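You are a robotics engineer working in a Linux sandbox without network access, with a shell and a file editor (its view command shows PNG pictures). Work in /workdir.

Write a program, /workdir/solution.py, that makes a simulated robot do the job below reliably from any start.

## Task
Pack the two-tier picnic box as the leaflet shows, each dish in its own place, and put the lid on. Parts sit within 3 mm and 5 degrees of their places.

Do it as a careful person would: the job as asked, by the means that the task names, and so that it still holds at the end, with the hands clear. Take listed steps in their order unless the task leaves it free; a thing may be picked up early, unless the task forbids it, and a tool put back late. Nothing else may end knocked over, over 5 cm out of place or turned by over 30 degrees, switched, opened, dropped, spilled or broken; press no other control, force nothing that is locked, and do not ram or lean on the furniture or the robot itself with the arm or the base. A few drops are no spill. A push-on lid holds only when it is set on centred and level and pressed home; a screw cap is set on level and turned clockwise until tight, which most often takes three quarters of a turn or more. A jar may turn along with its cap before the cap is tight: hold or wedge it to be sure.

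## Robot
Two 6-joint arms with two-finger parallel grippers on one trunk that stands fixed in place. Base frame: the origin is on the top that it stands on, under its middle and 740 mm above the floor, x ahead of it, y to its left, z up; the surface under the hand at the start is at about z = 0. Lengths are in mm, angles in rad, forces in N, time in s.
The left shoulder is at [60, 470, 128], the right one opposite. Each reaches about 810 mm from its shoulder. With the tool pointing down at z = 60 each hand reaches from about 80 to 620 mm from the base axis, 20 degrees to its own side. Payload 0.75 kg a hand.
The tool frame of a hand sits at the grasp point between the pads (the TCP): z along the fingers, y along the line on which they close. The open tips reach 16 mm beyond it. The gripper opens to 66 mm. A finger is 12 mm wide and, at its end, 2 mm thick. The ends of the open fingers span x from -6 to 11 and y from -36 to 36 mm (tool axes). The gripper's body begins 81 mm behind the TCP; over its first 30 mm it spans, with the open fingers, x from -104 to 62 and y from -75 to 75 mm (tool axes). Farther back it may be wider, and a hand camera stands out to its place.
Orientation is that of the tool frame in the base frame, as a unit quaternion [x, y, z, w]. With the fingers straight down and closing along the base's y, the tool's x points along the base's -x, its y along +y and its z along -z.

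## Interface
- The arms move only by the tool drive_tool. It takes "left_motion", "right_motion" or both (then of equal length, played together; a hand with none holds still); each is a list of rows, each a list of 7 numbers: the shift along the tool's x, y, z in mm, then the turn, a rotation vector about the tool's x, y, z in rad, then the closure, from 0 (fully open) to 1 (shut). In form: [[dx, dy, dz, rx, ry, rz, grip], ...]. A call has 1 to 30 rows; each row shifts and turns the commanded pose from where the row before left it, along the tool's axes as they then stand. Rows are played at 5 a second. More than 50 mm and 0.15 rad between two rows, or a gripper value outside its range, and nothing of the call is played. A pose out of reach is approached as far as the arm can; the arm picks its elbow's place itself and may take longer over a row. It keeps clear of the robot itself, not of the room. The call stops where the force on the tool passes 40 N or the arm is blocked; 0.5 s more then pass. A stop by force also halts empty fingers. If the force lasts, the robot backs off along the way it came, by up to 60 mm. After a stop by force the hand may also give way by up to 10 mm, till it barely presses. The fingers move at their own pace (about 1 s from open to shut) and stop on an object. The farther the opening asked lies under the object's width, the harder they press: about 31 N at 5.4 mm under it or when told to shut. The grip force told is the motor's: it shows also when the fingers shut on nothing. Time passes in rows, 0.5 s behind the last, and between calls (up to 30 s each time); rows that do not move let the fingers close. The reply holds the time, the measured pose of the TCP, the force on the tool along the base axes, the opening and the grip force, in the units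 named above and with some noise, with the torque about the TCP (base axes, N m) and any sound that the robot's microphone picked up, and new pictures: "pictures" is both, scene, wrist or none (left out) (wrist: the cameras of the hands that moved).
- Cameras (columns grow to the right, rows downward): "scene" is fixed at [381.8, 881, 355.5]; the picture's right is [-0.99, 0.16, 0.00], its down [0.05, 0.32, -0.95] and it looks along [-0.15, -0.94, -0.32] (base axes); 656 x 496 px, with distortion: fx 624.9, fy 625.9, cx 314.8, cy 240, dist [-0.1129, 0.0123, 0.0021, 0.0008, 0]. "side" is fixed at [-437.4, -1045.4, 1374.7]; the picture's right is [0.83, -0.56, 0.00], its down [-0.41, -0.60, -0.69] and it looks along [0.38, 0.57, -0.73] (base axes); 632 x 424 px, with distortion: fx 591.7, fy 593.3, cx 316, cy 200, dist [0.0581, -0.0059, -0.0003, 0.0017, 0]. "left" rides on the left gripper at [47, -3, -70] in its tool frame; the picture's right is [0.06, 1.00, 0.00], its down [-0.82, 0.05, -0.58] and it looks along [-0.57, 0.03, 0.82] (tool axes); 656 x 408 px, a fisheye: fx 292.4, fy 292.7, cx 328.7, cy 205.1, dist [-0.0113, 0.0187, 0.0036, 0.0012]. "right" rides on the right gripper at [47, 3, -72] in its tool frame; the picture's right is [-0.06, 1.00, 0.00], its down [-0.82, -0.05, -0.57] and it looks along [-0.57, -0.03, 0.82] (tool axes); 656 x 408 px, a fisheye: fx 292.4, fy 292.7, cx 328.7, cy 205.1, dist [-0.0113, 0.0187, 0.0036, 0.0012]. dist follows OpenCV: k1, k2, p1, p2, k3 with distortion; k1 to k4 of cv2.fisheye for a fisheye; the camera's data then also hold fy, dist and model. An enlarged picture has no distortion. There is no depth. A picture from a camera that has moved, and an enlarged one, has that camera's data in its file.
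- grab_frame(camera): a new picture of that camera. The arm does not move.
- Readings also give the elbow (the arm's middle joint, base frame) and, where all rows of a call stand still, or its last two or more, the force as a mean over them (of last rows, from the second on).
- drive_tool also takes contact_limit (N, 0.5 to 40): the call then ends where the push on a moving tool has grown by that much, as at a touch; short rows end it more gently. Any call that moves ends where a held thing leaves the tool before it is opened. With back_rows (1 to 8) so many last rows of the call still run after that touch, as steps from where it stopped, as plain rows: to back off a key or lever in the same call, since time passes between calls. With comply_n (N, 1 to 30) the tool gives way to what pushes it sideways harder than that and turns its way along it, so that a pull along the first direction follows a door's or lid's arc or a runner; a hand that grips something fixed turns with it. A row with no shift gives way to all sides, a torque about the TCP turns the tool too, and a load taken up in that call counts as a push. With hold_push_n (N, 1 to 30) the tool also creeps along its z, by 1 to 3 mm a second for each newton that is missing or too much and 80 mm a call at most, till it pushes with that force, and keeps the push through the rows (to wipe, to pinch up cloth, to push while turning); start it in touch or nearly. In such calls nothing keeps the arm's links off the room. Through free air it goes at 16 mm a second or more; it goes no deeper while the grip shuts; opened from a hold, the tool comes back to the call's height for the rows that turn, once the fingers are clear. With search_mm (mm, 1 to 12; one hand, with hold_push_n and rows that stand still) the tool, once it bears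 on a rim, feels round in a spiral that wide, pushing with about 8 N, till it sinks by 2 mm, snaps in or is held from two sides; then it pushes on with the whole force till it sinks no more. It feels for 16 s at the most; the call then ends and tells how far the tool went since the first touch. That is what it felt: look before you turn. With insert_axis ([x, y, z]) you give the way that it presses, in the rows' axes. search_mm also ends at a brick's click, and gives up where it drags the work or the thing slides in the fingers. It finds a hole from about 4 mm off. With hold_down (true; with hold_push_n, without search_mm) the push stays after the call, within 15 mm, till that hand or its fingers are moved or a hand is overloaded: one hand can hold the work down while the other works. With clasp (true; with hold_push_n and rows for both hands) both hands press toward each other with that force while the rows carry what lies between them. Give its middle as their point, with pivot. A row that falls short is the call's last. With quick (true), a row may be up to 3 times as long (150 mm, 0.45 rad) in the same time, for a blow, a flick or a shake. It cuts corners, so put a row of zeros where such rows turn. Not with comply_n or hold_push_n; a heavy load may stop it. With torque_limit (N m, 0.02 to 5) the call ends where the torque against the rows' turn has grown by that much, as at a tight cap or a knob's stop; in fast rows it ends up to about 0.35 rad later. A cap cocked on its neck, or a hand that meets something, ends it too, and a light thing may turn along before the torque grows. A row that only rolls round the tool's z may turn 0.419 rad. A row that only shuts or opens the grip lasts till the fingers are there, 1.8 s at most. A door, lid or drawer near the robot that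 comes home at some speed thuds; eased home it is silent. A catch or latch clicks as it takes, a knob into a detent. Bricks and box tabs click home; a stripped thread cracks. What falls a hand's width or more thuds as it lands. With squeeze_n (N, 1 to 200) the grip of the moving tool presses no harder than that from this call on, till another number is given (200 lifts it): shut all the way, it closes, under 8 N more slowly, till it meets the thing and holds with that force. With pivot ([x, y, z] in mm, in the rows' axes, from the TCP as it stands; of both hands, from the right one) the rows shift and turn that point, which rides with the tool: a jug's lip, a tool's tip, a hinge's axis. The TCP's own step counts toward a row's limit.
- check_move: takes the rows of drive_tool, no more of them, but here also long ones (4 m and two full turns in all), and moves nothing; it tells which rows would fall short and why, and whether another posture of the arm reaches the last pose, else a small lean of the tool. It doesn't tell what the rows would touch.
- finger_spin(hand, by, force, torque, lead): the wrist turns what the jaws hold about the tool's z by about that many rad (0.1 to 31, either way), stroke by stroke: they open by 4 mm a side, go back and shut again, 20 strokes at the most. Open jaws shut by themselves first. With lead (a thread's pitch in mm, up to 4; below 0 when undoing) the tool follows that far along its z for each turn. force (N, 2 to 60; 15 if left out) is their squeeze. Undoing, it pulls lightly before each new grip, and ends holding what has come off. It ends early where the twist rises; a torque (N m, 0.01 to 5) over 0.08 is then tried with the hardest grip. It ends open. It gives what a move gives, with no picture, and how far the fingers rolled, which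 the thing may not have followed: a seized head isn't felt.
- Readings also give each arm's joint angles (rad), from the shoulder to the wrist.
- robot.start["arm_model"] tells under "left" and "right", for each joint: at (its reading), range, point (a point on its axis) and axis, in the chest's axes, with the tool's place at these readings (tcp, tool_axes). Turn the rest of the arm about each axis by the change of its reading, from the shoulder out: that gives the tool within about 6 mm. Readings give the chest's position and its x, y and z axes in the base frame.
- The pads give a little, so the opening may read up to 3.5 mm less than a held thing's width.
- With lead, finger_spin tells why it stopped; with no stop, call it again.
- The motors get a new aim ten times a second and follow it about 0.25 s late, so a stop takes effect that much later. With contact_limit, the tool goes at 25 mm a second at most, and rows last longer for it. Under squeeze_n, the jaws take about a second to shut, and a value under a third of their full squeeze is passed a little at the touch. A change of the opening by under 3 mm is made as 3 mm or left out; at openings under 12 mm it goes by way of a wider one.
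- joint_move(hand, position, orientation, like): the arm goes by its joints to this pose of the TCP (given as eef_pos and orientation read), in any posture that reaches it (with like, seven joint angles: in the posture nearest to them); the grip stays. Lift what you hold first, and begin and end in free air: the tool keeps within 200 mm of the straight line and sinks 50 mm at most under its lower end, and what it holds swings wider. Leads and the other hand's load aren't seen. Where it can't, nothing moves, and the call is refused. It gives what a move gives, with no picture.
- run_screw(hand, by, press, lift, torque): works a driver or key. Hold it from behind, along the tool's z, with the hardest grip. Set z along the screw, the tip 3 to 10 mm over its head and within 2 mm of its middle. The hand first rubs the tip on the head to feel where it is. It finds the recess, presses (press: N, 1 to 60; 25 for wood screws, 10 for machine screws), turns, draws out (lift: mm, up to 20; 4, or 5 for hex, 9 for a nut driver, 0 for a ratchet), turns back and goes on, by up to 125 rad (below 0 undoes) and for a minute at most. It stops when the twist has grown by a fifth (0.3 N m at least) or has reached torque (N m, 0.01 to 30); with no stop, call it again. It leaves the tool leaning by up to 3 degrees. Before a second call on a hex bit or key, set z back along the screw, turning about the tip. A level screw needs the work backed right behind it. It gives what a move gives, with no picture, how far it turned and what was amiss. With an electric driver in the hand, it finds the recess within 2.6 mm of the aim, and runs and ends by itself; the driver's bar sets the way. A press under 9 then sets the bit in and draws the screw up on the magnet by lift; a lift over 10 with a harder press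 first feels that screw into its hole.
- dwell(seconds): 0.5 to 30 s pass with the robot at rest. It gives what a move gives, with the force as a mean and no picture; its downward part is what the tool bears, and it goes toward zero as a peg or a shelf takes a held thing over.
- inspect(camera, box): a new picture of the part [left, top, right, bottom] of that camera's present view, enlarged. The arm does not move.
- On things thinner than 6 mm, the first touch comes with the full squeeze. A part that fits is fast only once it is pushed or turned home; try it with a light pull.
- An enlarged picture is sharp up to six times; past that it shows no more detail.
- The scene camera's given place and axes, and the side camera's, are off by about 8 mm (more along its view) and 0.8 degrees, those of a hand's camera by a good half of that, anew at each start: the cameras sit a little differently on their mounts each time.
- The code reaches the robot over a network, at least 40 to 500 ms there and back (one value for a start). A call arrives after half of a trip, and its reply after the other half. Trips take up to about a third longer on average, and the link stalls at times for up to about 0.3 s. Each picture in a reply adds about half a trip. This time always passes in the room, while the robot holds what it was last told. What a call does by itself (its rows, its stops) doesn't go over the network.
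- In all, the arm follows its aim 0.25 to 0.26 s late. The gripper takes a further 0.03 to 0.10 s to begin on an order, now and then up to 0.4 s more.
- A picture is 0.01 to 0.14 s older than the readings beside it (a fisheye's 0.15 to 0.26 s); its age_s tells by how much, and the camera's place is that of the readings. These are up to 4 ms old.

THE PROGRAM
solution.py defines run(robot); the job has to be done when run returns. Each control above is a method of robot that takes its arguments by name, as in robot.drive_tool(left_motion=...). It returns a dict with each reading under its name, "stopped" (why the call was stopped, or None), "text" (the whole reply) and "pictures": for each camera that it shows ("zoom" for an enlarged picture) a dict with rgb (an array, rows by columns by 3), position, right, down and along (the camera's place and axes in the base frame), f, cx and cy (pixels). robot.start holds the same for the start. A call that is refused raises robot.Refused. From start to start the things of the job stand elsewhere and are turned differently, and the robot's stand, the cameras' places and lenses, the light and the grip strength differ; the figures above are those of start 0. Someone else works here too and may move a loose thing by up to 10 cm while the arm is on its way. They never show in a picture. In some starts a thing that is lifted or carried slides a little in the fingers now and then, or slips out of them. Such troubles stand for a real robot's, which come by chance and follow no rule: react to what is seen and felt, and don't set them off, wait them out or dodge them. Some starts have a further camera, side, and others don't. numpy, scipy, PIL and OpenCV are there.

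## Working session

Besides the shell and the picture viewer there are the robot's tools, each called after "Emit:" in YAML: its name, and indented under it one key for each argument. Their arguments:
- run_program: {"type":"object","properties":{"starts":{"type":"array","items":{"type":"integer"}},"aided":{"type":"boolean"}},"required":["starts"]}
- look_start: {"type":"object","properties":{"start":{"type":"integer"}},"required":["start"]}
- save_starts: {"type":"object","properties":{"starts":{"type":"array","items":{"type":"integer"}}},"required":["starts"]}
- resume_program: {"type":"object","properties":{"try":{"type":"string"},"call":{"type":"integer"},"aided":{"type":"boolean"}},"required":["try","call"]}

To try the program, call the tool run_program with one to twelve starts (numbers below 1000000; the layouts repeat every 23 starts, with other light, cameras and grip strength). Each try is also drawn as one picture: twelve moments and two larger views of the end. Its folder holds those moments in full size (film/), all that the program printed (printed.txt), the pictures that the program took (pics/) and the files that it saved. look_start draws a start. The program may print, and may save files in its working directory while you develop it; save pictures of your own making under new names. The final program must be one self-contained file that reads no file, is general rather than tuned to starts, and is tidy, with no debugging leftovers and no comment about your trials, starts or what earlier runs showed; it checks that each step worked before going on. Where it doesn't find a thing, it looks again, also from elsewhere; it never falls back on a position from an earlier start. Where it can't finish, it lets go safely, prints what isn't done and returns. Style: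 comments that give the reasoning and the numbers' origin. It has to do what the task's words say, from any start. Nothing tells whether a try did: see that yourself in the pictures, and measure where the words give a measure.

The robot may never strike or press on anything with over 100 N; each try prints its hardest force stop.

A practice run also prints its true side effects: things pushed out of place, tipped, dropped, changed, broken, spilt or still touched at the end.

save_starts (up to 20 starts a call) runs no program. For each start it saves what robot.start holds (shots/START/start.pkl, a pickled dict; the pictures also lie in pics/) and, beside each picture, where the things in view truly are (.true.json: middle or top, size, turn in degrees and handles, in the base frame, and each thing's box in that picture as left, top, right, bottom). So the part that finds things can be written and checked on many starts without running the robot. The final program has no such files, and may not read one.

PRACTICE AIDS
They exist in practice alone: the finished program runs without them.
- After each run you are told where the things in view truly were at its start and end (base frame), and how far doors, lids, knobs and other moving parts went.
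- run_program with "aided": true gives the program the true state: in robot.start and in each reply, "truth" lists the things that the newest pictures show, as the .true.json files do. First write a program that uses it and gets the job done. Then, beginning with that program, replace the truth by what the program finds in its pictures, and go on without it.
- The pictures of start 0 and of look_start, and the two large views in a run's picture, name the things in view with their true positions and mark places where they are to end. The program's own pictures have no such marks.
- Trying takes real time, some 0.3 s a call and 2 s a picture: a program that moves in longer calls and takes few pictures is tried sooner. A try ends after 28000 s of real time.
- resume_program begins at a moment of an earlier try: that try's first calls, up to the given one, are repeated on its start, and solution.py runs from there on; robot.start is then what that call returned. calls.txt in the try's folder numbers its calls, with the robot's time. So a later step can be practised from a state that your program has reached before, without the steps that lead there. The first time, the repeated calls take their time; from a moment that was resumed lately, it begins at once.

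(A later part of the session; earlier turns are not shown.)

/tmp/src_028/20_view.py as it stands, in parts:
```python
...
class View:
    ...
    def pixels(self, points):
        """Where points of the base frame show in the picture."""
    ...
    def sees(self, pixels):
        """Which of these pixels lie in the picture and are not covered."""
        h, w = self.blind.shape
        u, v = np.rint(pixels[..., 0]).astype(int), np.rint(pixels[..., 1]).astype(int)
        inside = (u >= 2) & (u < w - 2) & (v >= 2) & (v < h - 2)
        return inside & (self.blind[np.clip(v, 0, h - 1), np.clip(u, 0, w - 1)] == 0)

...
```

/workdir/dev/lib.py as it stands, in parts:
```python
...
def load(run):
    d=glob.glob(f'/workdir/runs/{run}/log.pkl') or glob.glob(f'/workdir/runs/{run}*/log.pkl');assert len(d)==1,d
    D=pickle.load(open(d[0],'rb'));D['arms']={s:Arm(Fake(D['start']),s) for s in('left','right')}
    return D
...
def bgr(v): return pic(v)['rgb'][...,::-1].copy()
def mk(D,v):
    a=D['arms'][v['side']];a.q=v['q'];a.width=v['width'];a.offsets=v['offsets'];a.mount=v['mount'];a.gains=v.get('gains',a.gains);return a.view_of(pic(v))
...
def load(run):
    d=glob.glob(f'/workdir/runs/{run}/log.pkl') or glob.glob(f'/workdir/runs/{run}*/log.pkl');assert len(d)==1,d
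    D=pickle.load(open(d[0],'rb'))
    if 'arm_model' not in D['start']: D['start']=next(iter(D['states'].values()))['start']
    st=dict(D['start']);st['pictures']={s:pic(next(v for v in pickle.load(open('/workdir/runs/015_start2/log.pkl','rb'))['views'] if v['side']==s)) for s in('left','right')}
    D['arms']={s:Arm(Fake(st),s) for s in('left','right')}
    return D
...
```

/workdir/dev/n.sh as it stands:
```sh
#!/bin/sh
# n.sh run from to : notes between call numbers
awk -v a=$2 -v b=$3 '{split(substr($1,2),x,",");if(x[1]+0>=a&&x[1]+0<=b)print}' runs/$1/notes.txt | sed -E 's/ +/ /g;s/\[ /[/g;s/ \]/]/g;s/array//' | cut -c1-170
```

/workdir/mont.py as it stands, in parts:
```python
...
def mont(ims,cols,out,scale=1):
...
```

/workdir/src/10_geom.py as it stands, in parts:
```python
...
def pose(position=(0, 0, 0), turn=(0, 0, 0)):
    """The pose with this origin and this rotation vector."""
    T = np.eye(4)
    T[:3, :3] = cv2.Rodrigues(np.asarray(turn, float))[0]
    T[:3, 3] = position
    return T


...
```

Emit:
run_program:
  starts: [46,47,48,49,50,51,52,53,54,63]
  aided: true

```text
start 46: the program ran to its end; ended at 1036 s after 636 calls; force stops 0; side effects: none; picture: runs/031_start46/film.png
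truly, at the start (base frame, mm): red tier middle [366.0, -277.0, 29.0], turned -76.0 degrees; black lid middle [63.0, 236.0, 21.0], turned -79.0 degrees; long gold divider middle [145.0, -9.0, 25.0], turned -109.0 degrees; short gold divider middle [183.0, -22.0, 25.0], turned -109.0 degrees; green divider middle [107.0, 3.0, 25.0], turned -109.0 degrees; black bean cup middle [200.0, -158.0, 17.0], turned 83.0 degrees; green bean cup middle [166.0, -318.0, 17.0], turned 89.0 degrees; potato salad cup middle [132.0, -237.0, 17.0], turned 77.0 degrees; carrot salad cup middle [220.0, -440.0, 17.0], turned 90.0 degrees; rice barrel middle [317.0, 223.0, 19.0], turned -90.0 degrees; rice barrel middle [321.0, 298.0, 19.0], turned -97.0 degrees; rice barrel middle [326.0, 372.0, 19.0], turned -92.0 degrees; sushi roll middle [394.0, 197.0, 18.0], turned 86.0 degrees; sushi roll middle [398.0, 261.0, 18.0], turned 156.0 degrees; sushi roll middle [402.0, 325.0, 18.0], turned -134.0 degrees; sushi roll middle [406.0, 389.0, 18.0], turned -64.0 degrees
truly, at the end (base frame, mm): red tier middle [339.0, 1.0, 75.0], turned -90.0 degrees; black lid middle [340.0, 0.0, 119.0], turned -90.0 degrees; long gold divider middle [339.0, 1.0, 24.0], turned -90.0 degrees; short gold divider middle [339.0, 1.0, 24.0], turned 180.0 degrees; green divider middle [339.0, 0.0, 76.0], turned -90.0 degrees; black bean cup middle [302.0, 48.0, 22.0], turned 19.0 degrees; green bean cup middle [302.0, -46.0, 22.0], turned 58.0 degrees; potato salad cup middle [378.0, 49.0, 22.0], turned 23.0 degrees; carrot salad cup middle [376.0, -47.0, 22.0], turned 83.0 degrees; rice barrel middle [300.0, -58.0, 72.0], turned -90.0 degrees; rice barrel middle [301.0, 1.0, 72.0], turned -90.0 degrees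; rice barrel middle [300.0, 59.0, 72.0], turned -90.0 degrees; sushi roll middle [377.0, -66.0, 71.0], turned -157.0 degrees; sushi roll middle [378.0, -21.0, 71.0], turned 169.0 degrees; sushi roll middle [377.0, 24.0, 71.0], turned -173.0 degrees; sushi roll middle [378.0, 67.0, 71.0], turned -136.0 degrees
green divider: it is not where it was
The box is packed and its lid is on.

start 47: the program ran to its end; ended at 83 s after 43 calls; force stops 0; side effects: none; picture: runs/031_start47/film.png
truly, at the start (base frame, mm): red tier middle [371.0, -274.0, 29.0], turned -79.0 degrees; black lid middle [67.0, 245.0, 21.0], turned -91.0 degrees; long gold divider middle [162.0, 37.0, 25.0], turned -77.0 degrees; short gold divider middle [201.0, 46.0, 25.0], turned -77.0 degrees; green divider middle [123.0, 28.0, 25.0], turned -77.0 degrees; black bean cup middle [206.0, -164.0, 17.0], turned 85.0 degrees; green bean cup middle [125.0, -272.0, 17.0], turned 71.0 degrees; potato salad cup middle [93.0, -124.0, 17.0], turned 115.0 degrees; carrot salad cup middle [210.0, -316.0, 17.0], turned 114.0 degrees; rice barrel middle [300.0, 196.0, 19.0], turned -94.0 degrees; rice barrel middle [311.0, 270.0, 19.0], turned -101.0 degrees; rice barrel middle [322.0, 345.0, 19.0], turned -96.0 degrees; sushi roll middle [376.0, 164.0, 18.0], turned 82.0 degrees; sushi roll middle [385.0, 227.0, 18.0], turned 152.0 degrees; sushi roll middle [394.0, 291.0, 18.0], turned -138.0 degrees; sushi roll middle [403.0, 354.0, 18.0], turned -68.0 degrees
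truly, at the end (base frame, mm): red tier middle [371.0, -274.0, 29.0], turned -79.0 degrees; black lid middle [67.0, 245.0, 21.0], turned -91.0 degrees; long gold divider middle [162.0, 37.0, 25.0], turned -77.0 degrees; short gold divider middle [201.0, 46.0, 25.0], turned -77.0 degrees; green divider middle [123.0, 28.0, 25.0], turned -77.0 degrees; black bean cup middle [206.0, -164.0, 17.0], turned 85.0 degrees; green bean cup middle [125.0, -272.0, 17.0], turned 71.0 degrees; potato salad cup middle [93.0, -124.0, 17.0], turned 115.0 degrees; carrot salad cup middle [210.0, -316.0, 17.0], turned 114.0 degrees; rice barrel middle [300.0, 196.0, 19.0], turned -94.0 degrees; rice barrel middle [311.0, 270.0, 19.0], turned -101.0 degrees; rice barrel middle [322.0, 345.0, 19.0], turned -96.0 degrees; sushi roll middle [376.0, 164.0, 18.0], turned 82.0 degrees; sushi roll middle [385.0, 227.0, 18.0], turned 152.0 degrees; sushi roll middle [394.0, 291.0, 18.0], turned -138.0 degrees; sushi roll middle [403.0, 354.0, 18.0], turned -68.0 degrees
Not done: a joint of the left arm would meet its limit. Still to pack: rice barrel, rice barrel, rice barrel, sushi roll, sushi roll, sushi roll, sushi roll, lid, long gold divider, short gold divider, green divider, potato salad cup, carrot salad cup, black bean cup, green bean cup, red tier.

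start 48: the program ran to its end; ended at 1091 s after 540 calls; force stops 0; side effects: none; picture: runs/031_start48/film.png
truly, at the start (base frame, mm): red tier middle [380.0, -249.0, 29.0], turned -79.0 degrees; black lid middle [148.0, 251.0, 21.0], turned -102.0 degrees; long gold divider middle [136.0, 12.0, 25.0], turned -115.0 degrees; short gold divider middle [172.0, -5.0, 25.0], turned -115.0 degrees; green divider middle [100.0, 29.0, 25.0], turned -115.0 degrees; black bean cup middle [208.0, -119.0, 17.0], turned 97.0 degrees; green bean cup middle [225.0, -323.0, 17.0], turned 94.0 degrees; potato salad cup middle [126.0, -198.0, 17.0], turned 102.0 degrees; carrot salad cup middle [78.0, -321.0, 17.0], turned 73.0 degrees; rice barrel middle [353.0, 231.0, 19.0], turned -86.0 degrees; rice barrel middle [353.0, 306.0, 19.0], turned -93.0 degrees; rice barrel middle [353.0, 381.0, 19.0], turned -88.0 degrees; sushi roll middle [432.0, 210.0, 18.0], turned 90.0 degrees; sushi roll middle [432.0, 274.0, 18.0], turned 160.0 degrees; sushi roll middle [432.0, 338.0, 18.0], turned -130.0 degrees; sushi roll middle [432.0, 402.0, 18.0], turned -60.0 degrees
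truly, at the end (base frame, mm): red tier middle [340.0, 0.0, 75.0], turned -90.0 degrees; black lid middle [340.0, 1.0, 119.0], turned -90.0 degrees; long gold divider middle [340.0, 1.0, 24.0], turned -90.0 degrees; short gold divider middle [340.0, 1.0, 24.0], turned 180.0 degrees; green divider middle [341.0, 0.0, 76.0], turned -90.0 degrees; black bean cup middle [303.0, 48.0, 22.0], turned 44.0 degrees; green bean cup middle [303.0, -46.0, 22.0], turned 79.0 degrees; potato salad cup middle [378.0, 49.0, 22.0], turned 50.0 degrees; carrot salad cup middle [377.0, -46.0, 22.0], turned -2.0 degrees; rice barrel middle [302.0, -59.0, 72.0], turned -90.0 degrees; rice barrel middle [303.0, -1.0, 72.0], turned -90.0 degrees; rice barrel middle [302.0, 59.0, 72.0], turned -91.0 degrees; sushi roll middle [379.0, -65.0, 71.0], turned -157.0 degrees; sushi roll middle [377.0, -23.0, 71.0], turned 170.0 degrees; sushi roll middle [377.0, 22.0, 71.0], turned -166.0 degrees; sushi roll middle [377.0, 66.0, 71.0], turned -142.0 degrees
The box is packed and its lid is on.

start 49: the program ran to its end; ended at 1018 s after 539 calls; force stops 0; side effects: none; picture: runs/031_start49/film.png
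truly, at the start (base frame, mm): red tier middle [381.0, -231.0, 29.0], turned -101.0 degrees; black lid middle [113.0, 244.0, 21.0], turned -90.0 degrees; long gold divider middle [165.0, -8.0, 25.0], turned -94.0 degrees; short gold divider middle [205.0, -11.0, 25.0], turned -94.0 degrees; green divider middle [125.0, -5.0, 25.0], turned -94.0 degrees; black bean cup middle [225.0, -170.0, 17.0], turned 91.0 degrees; green bean cup middle [209.0, -318.0, 17.0], turned 86.0 degrees; potato salad cup middle [102.0, -194.0, 17.0], turned 116.0 degrees; carrot salad cup middle [307.0, -461.0, 17.0], turned 86.0 degrees; rice barrel middle [332.0, 196.0, 19.0], turned -82.0 degrees; rice barrel middle [328.0, 270.0, 19.0], turned -89.0 degrees; rice barrel middle [323.0, 345.0, 19.0], turned -84.0 degrees; sushi roll middle [413.0, 180.0, 18.0], turned 94.0 degrees; sushi roll middle [409.0, 244.0, 18.0], turned 164.0 degrees; sushi roll middle [404.0, 307.0, 18.0], turned -126.0 degrees; sushi roll middle [400.0, 371.0, 18.0], turned -56.0 degrees
truly, at the end (base frame, mm): red tier middle [341.0, 0.0, 75.0], turned -90.0 degrees; black lid middle [341.0, 0.0, 119.0], turned -90.0 degrees; long gold divider middle [340.0, 0.0, 24.0], turned -90.0 degrees; short gold divider middle [340.0, 1.0, 24.0], turned 180.0 degrees; green divider middle [341.0, 1.0, 76.0], turned -90.0 degrees; black bean cup middle [303.0, 47.0, 22.0], turned 39.0 degrees; green bean cup middle [302.0, -47.0, 22.0], turned 69.0 degrees; potato salad cup middle [379.0, 48.0, 22.0], turned 54.0 degrees; carrot salad cup middle [378.0, -47.0, 22.0], turned 85.0 degrees; rice barrel middle [303.0, -59.0, 72.0], turned -90.0 degrees; rice barrel middle [303.0, 0.0, 72.0], turned -90.0 degrees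; rice barrel middle [301.0, 59.0, 72.0], turned -91.0 degrees; sushi roll middle [378.0, 23.0, 71.0], turned -127.0 degrees; sushi roll middle [378.0, 67.0, 71.0], turned -134.0 degrees; steel rice tray middle [365.0, 273.0, 6.0], turned -86.0 degrees
rice barrel: it is not where it was
The box is packed and its lid is on.

start 50: the program ran to its end; ended at 1159 s after 546 calls; force stops 0; side effects: none; picture: runs/031_start50/film.png
truly, at the start (base frame, mm): red tier middle [355.0, -272.0, 29.0], turned -69.0 degrees; black lid middle [146.0, 251.0, 21.0], turned -93.0 degrees; long gold divider middle [161.0, 26.0, 25.0], turned -73.0 degrees; short gold divider middle [199.0, 38.0, 25.0], turned -73.0 degrees; green divider middle [123.0, 15.0, 25.0], turned -73.0 degrees; black bean cup middle [196.0, -145.0, 17.0], turned 122.0 degrees; green bean cup middle [158.0, -327.0, 17.0], turned 93.0 degrees; potato salad cup middle [98.0, -171.0, 17.0], turned 114.0 degrees; carrot salad cup middle [327.0, -468.0, 17.0], turned 94.0 degrees; rice barrel middle [333.0, 215.0, 19.0], turned -76.0 degrees; rice barrel middle [320.0, 288.0, 19.0], turned -83.0 degrees; rice barrel middle [306.0, 362.0, 19.0], turned -78.0 degrees; sushi roll middle [415.0, 208.0, 18.0], turned 100.0 degrees; sushi roll middle [403.0, 271.0, 18.0], turned 170.0 degrees; sushi roll middle [392.0, 334.0, 18.0], turned -120.0 degrees; sushi roll middle [380.0, 397.0, 18.0], turned -50.0 degrees
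truly, at the end (base frame, mm): red tier middle [339.0, 2.0, 75.0], turned -90.0 degrees; black lid middle [339.0, 3.0, 119.0], turned -91.0 degrees; long gold divider middle [339.0, 1.0, 24.0], turned -90.0 degrees; short gold divider middle [338.0, 1.0, 24.0], turned 180.0 degrees; green divider middle [340.0, 2.0, 76.0], turned -91.0 degrees; black bean cup middle [303.0, 49.0, 22.0], turned 60.0 degrees; green bean cup middle [301.0, -45.0, 22.0], turned 63.0 degrees; potato salad cup middle [378.0, 49.0, 22.0], turned 54.0 degrees; carrot salad cup middle [375.0, -47.0, 22.0], turned 96.0 degrees; rice barrel middle [303.0, -56.0, 72.0], turned -90.0 degrees; rice barrel middle [301.0, -1.0, 72.0], turned -94.0 degrees; rice barrel middle [301.0, 60.0, 72.0], turned -115.0 degrees; sushi roll middle [376.0, -65.0, 71.0], turned -148.0 degrees; sushi roll middle [377.0, -20.0, 71.0], turned 176.0 degrees; sushi roll middle [377.0, 23.0, 71.0], turned -127.0 degrees; sushi roll middle [377.0, 68.0, 71.0], turned -124.0 degrees
rice barrel: the left arm was stopped: stopped in row 21 (left hand): the held thing left the tool; the commanded pose is now the measured one
The box is packed and its lid is on.

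start 51: the program ran to its end; ended at 1362 s after 622 calls; force stops 0; side effects: none; picture: runs/031_start51/film.png
truly, at the start (base frame, mm): red tier middle [349.0, -257.0, 29.0], turned -75.0 degrees; black lid middle [122.0, 248.0, 21.0], turned -99.0 degrees; long gold divider middle [175.0, 25.0, 25.0], turned -97.0 degrees; short gold divider middle [215.0, 20.0, 25.0], turned -97.0 degrees; green divider middle [136.0, 30.0, 25.0], turned -97.0 degrees; black bean cup middle [136.0, -159.0, 17.0], turned 122.0 degrees; green bean cup middle [107.0, -275.0, 17.0], turned 62.0 degrees; potato salad cup middle [184.0, -282.0, 17.0], turned 90.0 degrees; carrot salad cup middle [248.0, -457.0, 17.0], turned 64.0 degrees; rice barrel middle [306.0, 248.0, 19.0], turned -92.0 degrees; rice barrel middle [314.0, 322.0, 19.0], turned -99.0 degrees; rice barrel middle [322.0, 397.0, 19.0], turned -94.0 degrees; sushi roll middle [382.0, 218.0, 18.0], turned 84.0 degrees; sushi roll middle [389.0, 281.0, 18.0], turned 154.0 degrees; sushi roll middle [396.0, 345.0, 18.0], turned -136.0 degrees; sushi roll middle [403.0, 409.0, 18.0], turned -66.0 degrees
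truly, at the end (base frame, mm): red tier middle [349.0, -257.0, 29.0], turned -75.0 degrees; black lid middle [122.0, 248.0, 21.0], turned -99.0 degrees; long gold divider middle [339.0, 1.0, 24.0], turned -90.0 degrees; short gold divider middle [339.0, 1.0, 24.0], turned 180.0 degrees; green divider middle [136.0, 30.0, 25.0], turned -97.0 degrees; black bean cup middle [136.0, -159.0, 17.0], turned 122.0 degrees; green bean cup middle [107.0, -275.0, 17.0], turned 62.0 degrees; potato salad cup middle [378.0, 48.0, 22.0], turned 89.0 degrees; carrot salad cup middle [248.0, -457.0, 17.0], turned 64.0 degrees; rice barrel middle [306.0, 248.0, 19.0], turned -92.0 degrees; rice barrel middle [314.0, 322.0, 19.0], turned -99.0 degrees; rice barrel middle [322.0, 397.0, 19.0], turned -94.0 degrees; sushi roll middle [382.0, 218.0, 18.0], turned 84.0 degrees; sushi roll middle [389.0, 281.0, 18.0], turned 154.0 degrees; sushi roll middle [396.0, 345.0, 18.0], turned -136.0 degrees; sushi roll middle [403.0, 409.0, 18.0], turned -66.0 degrees
long gold divider: the right arm was stopped: stopped in row 4 (right hand): the held thing left the tool; the commanded pose is now the measured one
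potato salad cup: it is not where it was
potato salad cup: it is not where it was
potato salad cup: it is not to be seen
potato salad cup: it is not to be seen
potato salad cup: it is not to be seen
potato salad cup: it is not to be seen
potato salad cup: it is not to be seen
potato salad cup: it is not to be seen
potato salad cup: it is not to be seen
Not done: the potato salad cup is not in its place. Still to pack: rice barrel, rice barrel, rice barrel, sushi roll, sushi roll, sushi roll, sushi roll, lid, green divider, potato salad cup, carrot salad cup, black bean cup, green bean cup, red tier.

start 52: the program ran to its end; ended at 818 s after 464 calls; force stops 0; side effects: none; picture: runs/031_start52/film.png
truly, at the start (base frame, mm): red tier middle [388.0, -226.0, 29.0], turned -95.0 degrees; black lid middle [107.0, 244.0, 21.0], turned -61.0 degrees; long gold divider middle [157.0, -25.0, 25.0], turned -108.0 degrees; short gold divider middle [195.0, -37.0, 25.0], turned -108.0 degrees; green divider middle [119.0, -12.0, 25.0], turned -108.0 degrees; black bean cup middle [186.0, -164.0, 17.0], turned 72.0 degrees; green bean cup middle [91.0, -211.0, 17.0], turned 78.0 degrees; potato salad cup middle [216.0, -294.0, 17.0], turned 83.0 degrees; carrot salad cup middle [95.0, -328.0, 17.0], turned 87.0 degrees; rice barrel middle [329.0, 201.0, 19.0], turned -76.0 degrees; rice barrel middle [316.0, 275.0, 19.0], turned -83.0 degrees; rice barrel middle [303.0, 349.0, 19.0], turned -78.0 degrees; sushi roll middle [410.0, 195.0, 18.0], turned 100.0 degrees; sushi roll middle [399.0, 258.0, 18.0], turned 170.0 degrees; sushi roll middle [388.0, 321.0, 18.0], turned -120.0 degrees; sushi roll middle [377.0, 384.0, 18.0], turned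 -50.0 degrees
truly, at the end (base frame, mm): red tier middle [339.0, 0.0, 75.0], turned -90.0 degrees; black lid middle [340.0, 0.0, 119.0], turned -90.0 degrees; long gold divider middle [340.0, 0.0, 24.0], turned -90.0 degrees; short gold divider middle [339.0, 1.0, 24.0], turned 180.0 degrees; green divider middle [339.0, 0.0, 76.0], turned -90.0 degrees; black bean cup middle [303.0, 48.0, 22.0], turned 12.0 degrees; green bean cup middle [303.0, -46.0, 22.0], turned 25.0 degrees; potato salad cup middle [378.0, 48.0, 22.0], turned 60.0 degrees; carrot salad cup middle [377.0, -46.0, 22.0], turned 19.0 degrees; rice barrel middle [301.0, -58.0, 72.0], turned -90.0 degrees; rice barrel middle [301.0, 2.0, 72.0], turned -90.0 degrees; rice barrel middle [301.0, 58.0, 72.0], turned -91.0 degrees; sushi roll middle [376.0, -68.0, 71.0], turned -148.0 degrees; sushi roll middle [377.0, -22.0, 71.0], turned 176.0 degrees; sushi roll middle [377.0, 23.0, 71.0], turned -128.0 degrees; steel rice tray middle [352.0, 282.0, 6.0], turned -80.0 degrees
rice barrel: it is not where it was
The box is packed and its lid is on.

start 53: the program ran to its end; ended at 894 s after 512 calls; force stops 0; side effects: none; picture: runs/031_start53/film.png
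truly, at the start (base frame, mm): red tier middle [358.0, -255.0, 29.0], turned -93.0 degrees; black lid middle [114.0, 255.0, 21.0], turned -72.0 degrees; long gold divider middle [171.0, 16.0, 25.0], turned -80.0 degrees; short gold divider middle [211.0, 23.0, 25.0], turned -80.0 degrees; green divider middle [132.0, 9.0, 25.0], turned -80.0 degrees; black bean cup middle [207.0, -138.0, 17.0], turned 109.0 degrees; green bean cup middle [110.0, -222.0, 17.0], turned 120.0 degrees; potato salad cup middle [198.0, -287.0, 17.0], turned 77.0 degrees; carrot salad cup middle [192.0, -383.0, 17.0], turned 106.0 degrees; rice barrel middle [323.0, 214.0, 19.0], turned -88.0 degrees; rice barrel middle [325.0, 289.0, 19.0], turned -95.0 degrees; rice barrel middle [327.0, 364.0, 19.0], turned -90.0 degrees; sushi roll middle [401.0, 190.0, 18.0], turned 88.0 degrees; sushi roll middle [403.0, 254.0, 18.0], turned 158.0 degrees; sushi roll middle [405.0, 318.0, 18.0], turned -132.0 degrees; sushi roll middle [407.0, 382.0, 18.0], turned -62.0 degrees
truly, at the end (base frame, mm): red tier middle [339.0, 0.0, 75.0], turned -90.0 degrees; black lid middle [339.0, 0.0, 119.0], turned -90.0 degrees; long gold divider middle [340.0, 1.0, 24.0], turned -90.0 degrees; short gold divider middle [340.0, 1.0, 24.0], turned 180.0 degrees; green divider middle [340.0, 0.0, 76.0], turned -90.0 degrees; black bean cup middle [303.0, 48.0, 22.0], turned 49.0 degrees; green bean cup middle [302.0, -47.0, 22.0], turned 76.0 degrees; potato salad cup middle [378.0, 49.0, 22.0], turned 55.0 degrees; carrot salad cup middle [377.0, -47.0, 22.0], turned 84.0 degrees; rice barrel middle [300.0, -59.0, 72.0], turned -90.0 degrees; rice barrel middle [301.0, 0.0, 72.0], turned -91.0 degrees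; rice barrel middle [301.0, 59.0, 72.0], turned -91.0 degrees; sushi roll middle [378.0, -67.0, 71.0], turned -150.0 degrees; sushi roll middle [376.0, -22.0, 71.0], turned 173.0 degrees; sushi roll middle [378.0, 23.0, 71.0], turned -168.0 degrees; sushi roll middle [378.0, 66.0, 71.0], turned -135.0 degrees
The box is packed and its lid is on.

start 54: the program ran to its end; ended at 962 s after 516 calls; force stops 0; side effects: none; picture: runs/031_start54/film.png
truly, at the start (base frame, mm): red tier middle [366.0, -271.0, 29.0], turned -92.0 degrees; black lid middle [78.0, 223.0, 21.0], turned -86.0 degrees; long gold divider middle [181.0, -17.0, 25.0], turned -91.0 degrees; short gold divider middle [221.0, -18.0, 25.0], turned -91.0 degrees; green divider middle [141.0, -17.0, 25.0], turned -91.0 degrees; black bean cup middle [175.0, -159.0, 17.0], turned 85.0 degrees; green bean cup middle [168.0, -315.0, 17.0], turned 98.0 degrees; potato salad cup middle [215.0, -232.0, 17.0], turned 83.0 degrees; carrot salad cup middle [224.0, -434.0, 17.0], turned 117.0 degrees; rice barrel middle [306.0, 180.0, 19.0], turned -86.0 degrees; rice barrel middle [306.0, 255.0, 19.0], turned -93.0 degrees; rice barrel middle [306.0, 330.0, 19.0], turned -88.0 degrees; sushi roll middle [386.0, 159.0, 18.0], turned 90.0 degrees; sushi roll middle [385.0, 223.0, 18.0], turned 160.0 degrees; sushi roll middle [385.0, 287.0, 18.0], turned -130.0 degrees; sushi roll middle [385.0, 351.0, 18.0], turned -60.0 degrees
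truly, at the end (base frame, mm): red tier middle [339.0, 1.0, 75.0], turned -90.0 degrees; black lid middle [339.0, 1.0, 119.0], turned -90.0 degrees; long gold divider middle [340.0, 0.0, 24.0], turned -90.0 degrees; short gold divider middle [339.0, 1.0, 24.0], turned 180.0 degrees; green divider middle [339.0, 0.0, 76.0], turned -90.0 degrees; black bean cup middle [302.0, 49.0, 22.0], turned 18.0 degrees; green bean cup middle [304.0, -47.0, 22.0], turned 75.0 degrees; potato salad cup middle [376.0, 48.0, 22.0], turned 54.0 degrees; carrot salad cup middle [376.0, -47.0, 22.0], turned 109.0 degrees; rice barrel middle [302.0, -57.0, 72.0], turned -90.0 degrees; rice barrel middle [302.0, 1.0, 72.0], turned -90.0 degrees; rice barrel middle [300.0, 61.0, 72.0], turned -90.0 degrees; sushi roll middle [376.0, -66.0, 71.0], turned -135.0 degrees; sushi roll middle [377.0, -21.0, 71.0], turned 174.0 degrees; sushi roll middle [378.0, 23.0, 71.0], turned -129.0 degrees; sushi roll middle [378.0, 67.0, 71.0], turned -126.0 degrees
rice barrel: it is not where it was
The box is packed and its lid is on.

start 63: the program ran to its end; ended at 1038 s after 532 calls; force stops 0; side effects: none; picture: runs/031_start63/film.png
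truly, at the start (base frame, mm): red tier middle [380.0, -281.0, 29.0], turned -99.0 degrees; black lid middle [166.0, 269.0, 21.0], turned -107.0 degrees; long gold divider middle [135.0, -39.0, 25.0], turned -96.0 degrees; short gold divider middle [175.0, -44.0, 25.0], turned -96.0 degrees; green divider middle [95.0, -35.0, 25.0], turned -96.0 degrees; black bean cup middle [200.0, -160.0, 17.0], turned 90.0 degrees; green bean cup middle [193.0, -314.0, 17.0], turned 84.0 degrees; potato salad cup middle [110.0, -191.0, 17.0], turned 93.0 degrees; carrot salad cup middle [237.0, -413.0, 17.0], turned 119.0 degrees; rice barrel middle [340.0, 234.0, 19.0], turned -85.0 degrees; rice barrel middle [339.0, 309.0, 19.0], turned -92.0 degrees; rice barrel middle [337.0, 384.0, 19.0], turned -87.0 degrees; sushi roll middle [420.0, 215.0, 18.0], turned 91.0 degrees; sushi roll middle [419.0, 279.0, 18.0], turned 161.0 degrees; sushi roll middle [417.0, 343.0, 18.0], turned -129.0 degrees; sushi roll middle [416.0, 407.0, 18.0], turned -59.0 degrees
truly, at the end (base frame, mm): red tier middle [339.0, 1.0, 75.0], turned -90.0 degrees; black lid middle [339.0, 1.0, 120.0], turned -90.0 degrees; long gold divider middle [340.0, 1.0, 24.0], turned -90.0 degrees; short gold divider middle [340.0, 1.0, 24.0], turned 180.0 degrees; green divider middle [339.0, 1.0, 76.0], turned -90.0 degrees; green bean cup middle [303.0, -46.0, 22.0], turned 41.0 degrees; potato salad cup middle [379.0, 49.0, 22.0], turned 33.0 degrees; carrot salad cup middle [378.0, -47.0, 22.0], turned 107.0 degrees; rice barrel middle [300.0, -58.0, 72.0], turned -113.0 degrees; rice barrel middle [302.0, 1.0, 72.0], turned -90.0 degrees; rice barrel middle [302.0, 60.0, 72.0], turned -90.0 degrees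; sushi roll middle [378.0, -65.0, 71.0], turned -156.0 degrees; sushi roll middle [376.0, -20.0, 71.0], turned 169.0 degrees; sushi roll middle [377.0, 23.0, 71.0], turned -166.0 degrees; sushi roll middle [377.0, 68.0, 71.0], turned -138.0 degrees; steel rice tray middle [376.0, 310.0, 6.0], turned -89.0 degrees
black bean cup: it is not where it was
green bean cup: the right arm was stopped: stopped in row 10 (right hand): the held thing left the tool; the commanded pose is now the measured one
green bean cup: the right arm was stopped: stopped in row 7 (right hand): the held thing left the tool; the commanded pose is now the measured one
rice barrel: the left arm was stopped: stopped in row 6 (left hand): the held thing left the tool; the commanded pose is now the measured one
The box is packed and its lid is on.
```

```bash
cd /workdir; python3 dev/sum.py 031
```

```text
== runs/031_start46
calibrated [336.8 -2.4 -1.6] 1.33 [6, 3]
calibrated [337.1 -2.1 -1.6] 1.52 [7, 7]
pwww(-0,-0.1,1.3) LGD128; pwww(0,-0.3,0.3) SGD160; p(-1.4,0.7,0.3)p PSC184; p(0.4,-0.9,0.1) CSC201; p(-1.4,1.2,-0.2)p(0.5,0.3,-0.2) BBC240; p(-0.4,-0.4,0.2) GBC262; pwwww(0.5,0.2,-0.3) RT288; p !301:it is not where it was! pwww(-0,0.3,0.4) GD348; p(2,-0.4,-0.1)p(-0.9,-1.2,-0.1) RB387; pu(1.8,-1,0.1)p(-0.3,0.8,-0) RB429; p(1.4,1.6,0.2)p(-1.1,-0.1,0.2) RB466; p(-0.9,0.2,0.3)p(0.6,0.6,0.8) SR517; p(0.2,1.1,0.1) SR539; p(-1.1,2.2,0.4)pu(-1,0.9,0.1) SR584; p(1.4,0.7,0) SR602; ppwww(-0.5,-0.1,-0.6) L634; 
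box [339.   1.] -90;0.0 0.0 1.6 0.7 0.7 0.7 0.0 1.0 1.8 0.5 1.5 1.1 1.5 1.1 1.5 1.4 | barrel yaw [-90, -90, -90] tilts []
  check errs [0.9 0.6 0.5 0.4 0.6 0.8 0.7 0.9 0.9 0.2] ['rice barrel None']
== runs/031_start47
calibrated [260.5 -7.2 -1.2] 201.55 [7, 6]

box [181.5  41.5] -77;20.0 20.0 248.2 320.2 253.7 260.6 370.9 394.1 538.6 481.3 424.2 500.4 457.0 413.6 370.4 609.4 | barrel yaw [-94, -101, -96] tilts []
== runs/031_start48
calibrated [337.7 0.1 -1.6] 1.25 [7, 5]
ppwww(-0,0.9,0.1) LGD88; pwww(-0,-1.6,0.1) SGD120; p(-0.4,0.6,0.3) PSC139; p(0.7,2.8,0.1)p(-0.4,-0,0.2) CSC170; p(0.5,1.8,-0)p(0.2,1,-0.1) BBC204; p(-0.2,0.5,0.3) GBC221; ppwwuww(-0.2,0.3,0.7) RT257; pwww(-0,0.5,0.4) GD294; p(-1.1,0.1,0.1)p(-0.1,-1.5,-0.8) RB330; p(-1.7,1.5,0.3)p(-0,-1.7,0)p RB367; p(-0.9,1.1,-0.2) RB385; p(-0,-2.4,0.5)p(-0.3,1.4,0.5) SR424; p(-0.7,-2.4,0.4)p(1.2,1.5,0.4)p(1.1,-0.6,0) SR471; p(0.5,-0.7,0.4) SR487; p(1.3,-1.1,-0.3)p SR506; ppwww(-1.3,-0.6,-0.8) L538; 
box [340.   1.] -90;0.0 0.0 0.7 0.7 0.7 0.7 1.0 1.0 1.1 1.1 1.1 1.8 1.1 0.5 0.5 1.0 | barrel yaw [-90, -90, -91] tilts []
  check errs [0.8 0.7 0.3 1.7 1.  1.3 1.  0.8 0.8] ['black bean cup None', 'rice barrel None']
== runs/031_start49
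calibrated [338.3 -6.6 -1.6] 1.28 [7, 5]
pwww(-0,0.7,0.1) LGD81; pwww(0,0.4,0.6) SGD109; p(-1.9,1.5,0.3)p(0.2,1.2,0.1) PSC149; p(-0.2,1.1,-0) CSC166; p(1.8,1.3,-0.2)p(1,1,-0) BBC205; p(-1.4,2.5,0.1)p(-0,-0.1,0.1) GBC238; ppwwww(-0.2,0.2,0.3) RT268; pwww(-0,0.3,0.5) GD297; p !320:it is not where it was! pp(0.6,-1.1,0.4) RB353; p(0.4,0,0.1) RB376; pu(-1.3,1,0.2)p RB404; p(-2.3,-0.2,-0.2)p(1,0.7,0.7) SR447; p(-0.5,-0.6,0.2) SR466; p(-0.9,0.2,0.4) SR487; p(-0.6,-0.6,0.2) SR505; ppwww(-0.1,0.8,-1.1) L537; 
box [340.    0.5] -90;0.5 0.5 1.5 0.5 1.1 0.5 1.1 1.0 1.1 0.5 2.7 1.1 1.8 1.1 1.1 0.0 | barrel yaw [-90, -90, -91] tilts []
  check errs [1.1 0.9 1.1 1.2 0.1 1.5 0.8 0.2 0.6] ['potato salad cup None', 'rice barrel None']
== runs/031_start50
calibrated [332.5 -2.6 -1.6] 1.12 [7, 5]
pwww(-0,0.8,0.4) LGD76; pwww(-0,-1.8,-0.4) SGD111; p(-0.7,1.6,0.1)p PSC135; p(0.8,-0.9,-0) CSC156; p(-0.6,2.9,-0.1)p(-0,1.9,-0.1)p(0.3,1.2,0.2) BBC207; p(-0.6,0.5,0.1) GBC226; ppwwww(0,0.3,-0.3) RT258; pwww(-0,0.4,0.2) GD287; p(1.6,1.5,-0.2)p(1.2,-0.4,0.3) RB322; p(-0.7,-0.7,-0) RB340; p !348:the left arm was stopped: stopped in row 21 (left ha! p(1,2.8,0.2)p(0.1,0.5,-0.1) RB392; p(0.9,2.2,0.2)p(0.5,-0.5,0.6) SR428; p(-1.1,1.3,0.4)p(0.3,0.8,0.2) SR467; p(0.5,0.2,0.4) SR489; p(-0.3,-0.9,0.2) SR513; pwww(-1.2,-0.5,-0.6) L544; 
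box [338.5   1. ] -90;0.5 0.5 2.1 1.1 2.1 1.5 1.1 1.0 1.5 3.0 0.5 1.1 0.5 1.1 0.5 1.0 | barrel yaw [-90, -94, -115] tilts [83]
  tilted 348 rice barrel [301.0, 36.0, 72.0] 83
  check errs [1.1 0.4 0.4 0.6 1.8 1.9 0.6 0.7 0.7 1.1] ['potato salad cup None']
== runs/031_start51
calibrated [336.7 0.7 -1.6] 1.32 [7, 7]
p !98:the right arm was stopped: stopped in row 4 (right h! pwww(-0,0.6,0.3) LGD134; pwww(-0,-0.5,-0.1) SGD162; p !212:it is not where it was! p !274:it is not where it was!  !333:it is not to be seen!  !381:it is not to be seen!  !429:it is not to be seen!  !477:it is not to be seen!  !525:it is not to be seen!  !573:it is not to be seen!  !621:it is not to be seen! 
box [339.   1.] -90;0.0 0.0 1.6 430.2 265.5 300.1 262.3 361.0 573.6 517.5 461.8 532.1 489.5 447.2 405.3 562.3 | barrel yaw [-92, -99, -94] tilts []
== runs/031_start52
calibrated [340.2 1.2 -1.6] 1.46 [6, 6]
pwww(-0,0.5,0.9) LGD72; pwww(0,-0.7,-0) SGD104; p(-0.3,1.3,0.4) PSC122; p(-1,-0.3,0.2) CSC139; p(0.5,1.4,-0.2) BBC156; p(-0.2,1.3,0.2) GBC171; pppwww(0.7,-0.5,-0.4) RT202; pwww(0,0.4,0.2) GD230; p(0.4,1.6,-0)p(-0.5,-0.5,0.1) RB269; p !273:it is not where it was! p(-0.2,1.5,-0.1) RB294; p(1.2,1.9,0)p(-0.3,0.2,-0.3) RB329; p(-0.4,0.6,0.3)p(1.4,-0.3,0.4) SR364; p(0.3,2,0.3)p(-0.9,0.1,0.9) SR395; p(-0.5,0.8,0.1) SR411; p(-0,0.3,-0.1) SR429; ppwww(-1.4,-0.1,-0.7) L462; 
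box [339.5   0.5] -90;0.7 0.7 1.0 1.0 1.0 1.4 0.7 0.0 0.5 2.1 0.5 2.1 0.5 1.1 1.8 1.0 | barrel yaw [-90, -90, -91] tilts []
  check errs [0.5 0.4 0.9 0.9 1.  1.1 0.9 0.5] ['potato salad cup None', 'black bean cup None', 'rice barrel None']
== runs/031_start53
calibrated [339.2 1.6 -1.6] 1.28 [7, 7]
pwww(0,-0.1,0.9) LGD74; pwww(-0,-0.6,0) SGD105; p(-1.2,0.5,0.2) PSC127; p(-1,-1.9,0.2)p(-0.3,0.1,0.1) CSC166; p(0.2,0.9,0) BBC183; p(-0.5,1.8,0.4)p(-0.1,-0.1,0.1) GBC216; ppwww(0.5,-0.7,-0.2) RT244; pwww(0,0.9,-0) GD272; pu(-1.3,1,0.1)p(-2.2,-0.7,0.1)p(0.2,-2.6,-0.6)p(-0.9,-1.3,-0.9) RB346; p(-0.3,-0.4,-0) RB363; p(-0.9,0.9,-0.1) RB381; p(-0.2,-0.6,0.4)p(0.5,0.6,0.1) SR420; p(-0.1,-0.6,0.2) SR443; p(-0.9,0.6,0.5) SR460; p(1,0.7,-0.2) SR478; ppwww(-0.9,-0.9,-0.7) L510; 
box [340.   1.] -90;0.0 0.0 0.7 0.7 0.7 0.7 1.4 1.0 1.8 0.5 1.1 1.8 0.5 1.8 1.5 0.0 | barrel yaw [-90, -91, -91] tilts []
  check errs [1.4 0.6 0.7 0.9 0.3 0.2 0.5 0.1 0.4] ['black bean cup None', 'rice barrel None']
== runs/031_start54
calibrated [338.2 1.7 -1.6] 1.28 [6, 7]
pwww(0,0.5,0.4) LGD79; pwwwu(0,-0.4,-0) SGD117; p(-0.5,-0.2,0.1) PSC138; p(0,-1.3,0.4) CSC155; p(-1.1,0.3,-0) BBC172; p(0.2,1.5,0.3) GBC189; pppwww(0.9,-0.7,-0.1) RT224; pwww(0,0.9,-0.1) GD252; p !270:it is not where it was! pp(1,-0.2,-0.1) RB301; p(0.1,0.6,-0.1) RB321; p(1.3,1.4,-0.1)p(-0.7,2.2,-0.7)p(-0.9,1.9,-0.8)p RB370; p(1.2,1.5,0.6)p(-0,-0.8,-0) SR409; p(-0.1,0.8,0.3) SR432; p(-0.2,0.8,0.5) SR449; p(0.5,2.4,-0.3)p(0.5,0.6,-0.8) SR482; ppwww(-1.1,-0.1,-0.6) L514; 
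box [339.5   0.5] -90;0.7 0.7 1.0 1.0 1.0 2.0 0.7 1.0 0.5 0.5 2.5 1.1 0.5 1.5 1.5 0.0 | barrel yaw [-90, -90, -90] tilts []
  check errs [0.9 0.6 1.6 1.5 0.9 1.9 1.6 2.8] ['potato salad cup None', 'black bean cup None', 'rice barrel None']
== runs/031_start63
calibrated [336.1 -0.3 -1.6] 1.2 [6, 7]
pwww(0,0.4,0.7) LGD77; pwww(-0,-0.8,0.2) SGD105; p(-0.5,1.6,0.3)p PSC125; p(0.5,-0,0.3) CSC142; p !145:it is not where it was! p(1,0.1,-0.2) BBC166; p !176:the right arm was stopped: stopped in row 10 (right ! p !193:the right arm was stopped: stopped in row 7 (right h! p(-0.1,0.6,-0) GBC217; ppwww(0.1,-0.3,0.1) RT245; pwww(0,0.7,0.2) GD276; p !284:the left arm was stopped: stopped in row 6 (left han! p(-1.2,0.6,-0.2)p(-0.8,-1,0.1) RB331; p(0.9,-0.1,-0) RB347; p(0.2,1.2,-0.3) RB365; p(0.1,-1.1,0.4)p(-0.3,1.2,0.6) SR402; p(-1.4,-2.5,0.3)p(-0.8,-0.8,0.7) SR444; p(-0.2,0.4,-0) SR462; p(3.1,0.3,-0.4)p(0.5,-0.2,-1.2) SR498; ppwww(-0.9,-0.6,-0.3) L530; 
box [340.   1.] -90;0.0 0.0 1.6 0.7 0.7 0.7 1.0 0.0 1.8 0.5 1.1 1.5 1.1 0.5 1.1 1.0 | barrel yaw [-113, -90, -90] tilts [83]
  tilted 284 rice barrel [344.0, 202.0, 19.0] 83
  check errs [0.7 0.6 0.8 0.7 0.7 0.  0.7 0.4 1.4] ['potato salad cup None', 'rice barrel None']
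```

```bash
cd /workdir && cat > /tmp/t.py <<'EOF'
exec(open('dev/t53.py').read().split("if __name__")[0])
ims=[]
for r in('031_start50','031_start63'):
    D=load(r)
    for i,v in enumerate(D['views']):
        for t in v['truth'] or []:
            if t['name']=='rice barrel' and t.get('tilt',0)>50:
                w=mk(D,v);u=w.pixels(np.array(t['centre']));d=np.linalg.norm(w.pose[:3,3]-t['centre'])
                if w.sees(u[None])[0] and d<260 and v['held'] is None and len(ims)<12:
                    h=int(w.focal[0]*75/d);print(r,i,t)
                    ims.append(cv2.resize(cv2.getRectSubPix(bgr(v),(2*h,int(1.4*h)),tuple(map(float,u))),(340,238),interpolation=cv2.INTER_CUBIC))
mont(ims,4,'v/b.png',1)
EOF
python3 /tmp/t.py | cut -c1-220 | head -4; dev/n.sh 031_start51 162 276 | cut -c1-140; head -c 600 runs/031_start47/notes.txt
```

```text
031_start50 80 {'name': 'rice barrel', 'centre': [301.0, 36.0, 72.0], 'size': [32.0, 52.0, 31.0], 'yaw': -125.0, 'tilt': 83, 'foot_top_z': [53.0, 91.0]}
031_start50 81 {'name': 'rice barrel', 'centre': [301.0, 36.0, 72.0], 'size': [32.0, 52.0, 31.0], 'yaw': -125.0, 'tilt': 83, 'foot_top_z': [53.0, 91.0]}
031_start50 83 {'name': 'rice barrel', 'centre': [302.0, 63.0, 72.0], 'size': [32.0, 52.0, 31.0], 'yaw': -113.0, 'tilt': 83, 'foot_top_z': [53.0, 91.0]}
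031_start50 84 {'name': 'rice barrel', 'centre': [302.0, 63.0, 72.0], 'size': [32.0, 52.0, 31.0], 'yaw': -113.0, 'tilt': 83, 'foot_top_z': [53.0, 91.0]}
[162,v58] box 127 0.99 [-0. -0.2 -0. 0. 0. -0.]
[162,v58] box 106 1.0 [-0. -1. 0.2 -0.1 0. -0.1]
[162,v58] seen 104 0.48 [-0. -0.5 -0.1 -0.6 0.2 -0.2] err[1.1 -0.9 0.2 -0.2]
[162,v58] result [-0. -0.5 -0.1 -0.6 0.2 -0.2]
[162,v58] STATE short gold divider 0 162
[210,v81] plan potato salad cup R 3.4 (0, 15, 13, ([5. , 27.4])) 22 22
[212,v82] TROUBLE it is not where it was
[214,v83] box from above 120 1.0 [0.1 -0.9 0. -0.1 0. -0.2]
[257,v104] plan potato salad cup R 3.4 (0, 15, 13, ([5. , 27.3])) 22 22
[259,v105] sight 39 0.81 err[-0.3 -0.2 0.2 0.]
[262,v105] at grasp [0.7 0.6]
[263,v105] width 50.1 2.5
[266,v106] in hand 37 0.77 [0. 0.3 0.3 0.2 -2.2 -0.] err[-0.7 0.9 2.3 0.]
[266,v106] box 47 1.0 [-0.8 -0.2 0.3 -0. -0. 0.]
[270,v106] down [-0.3 -0.8 3.8 -0.2 0.3 -0.1]
[274,v107] box 78 1.0 [0.3 0.2 0. 0. 0. -0.]
[274,v107] TROUBLE it is not where it was
[32,v13] calibrated [260.5  -7.2  -1.2] 201.55 [7, 6]
```

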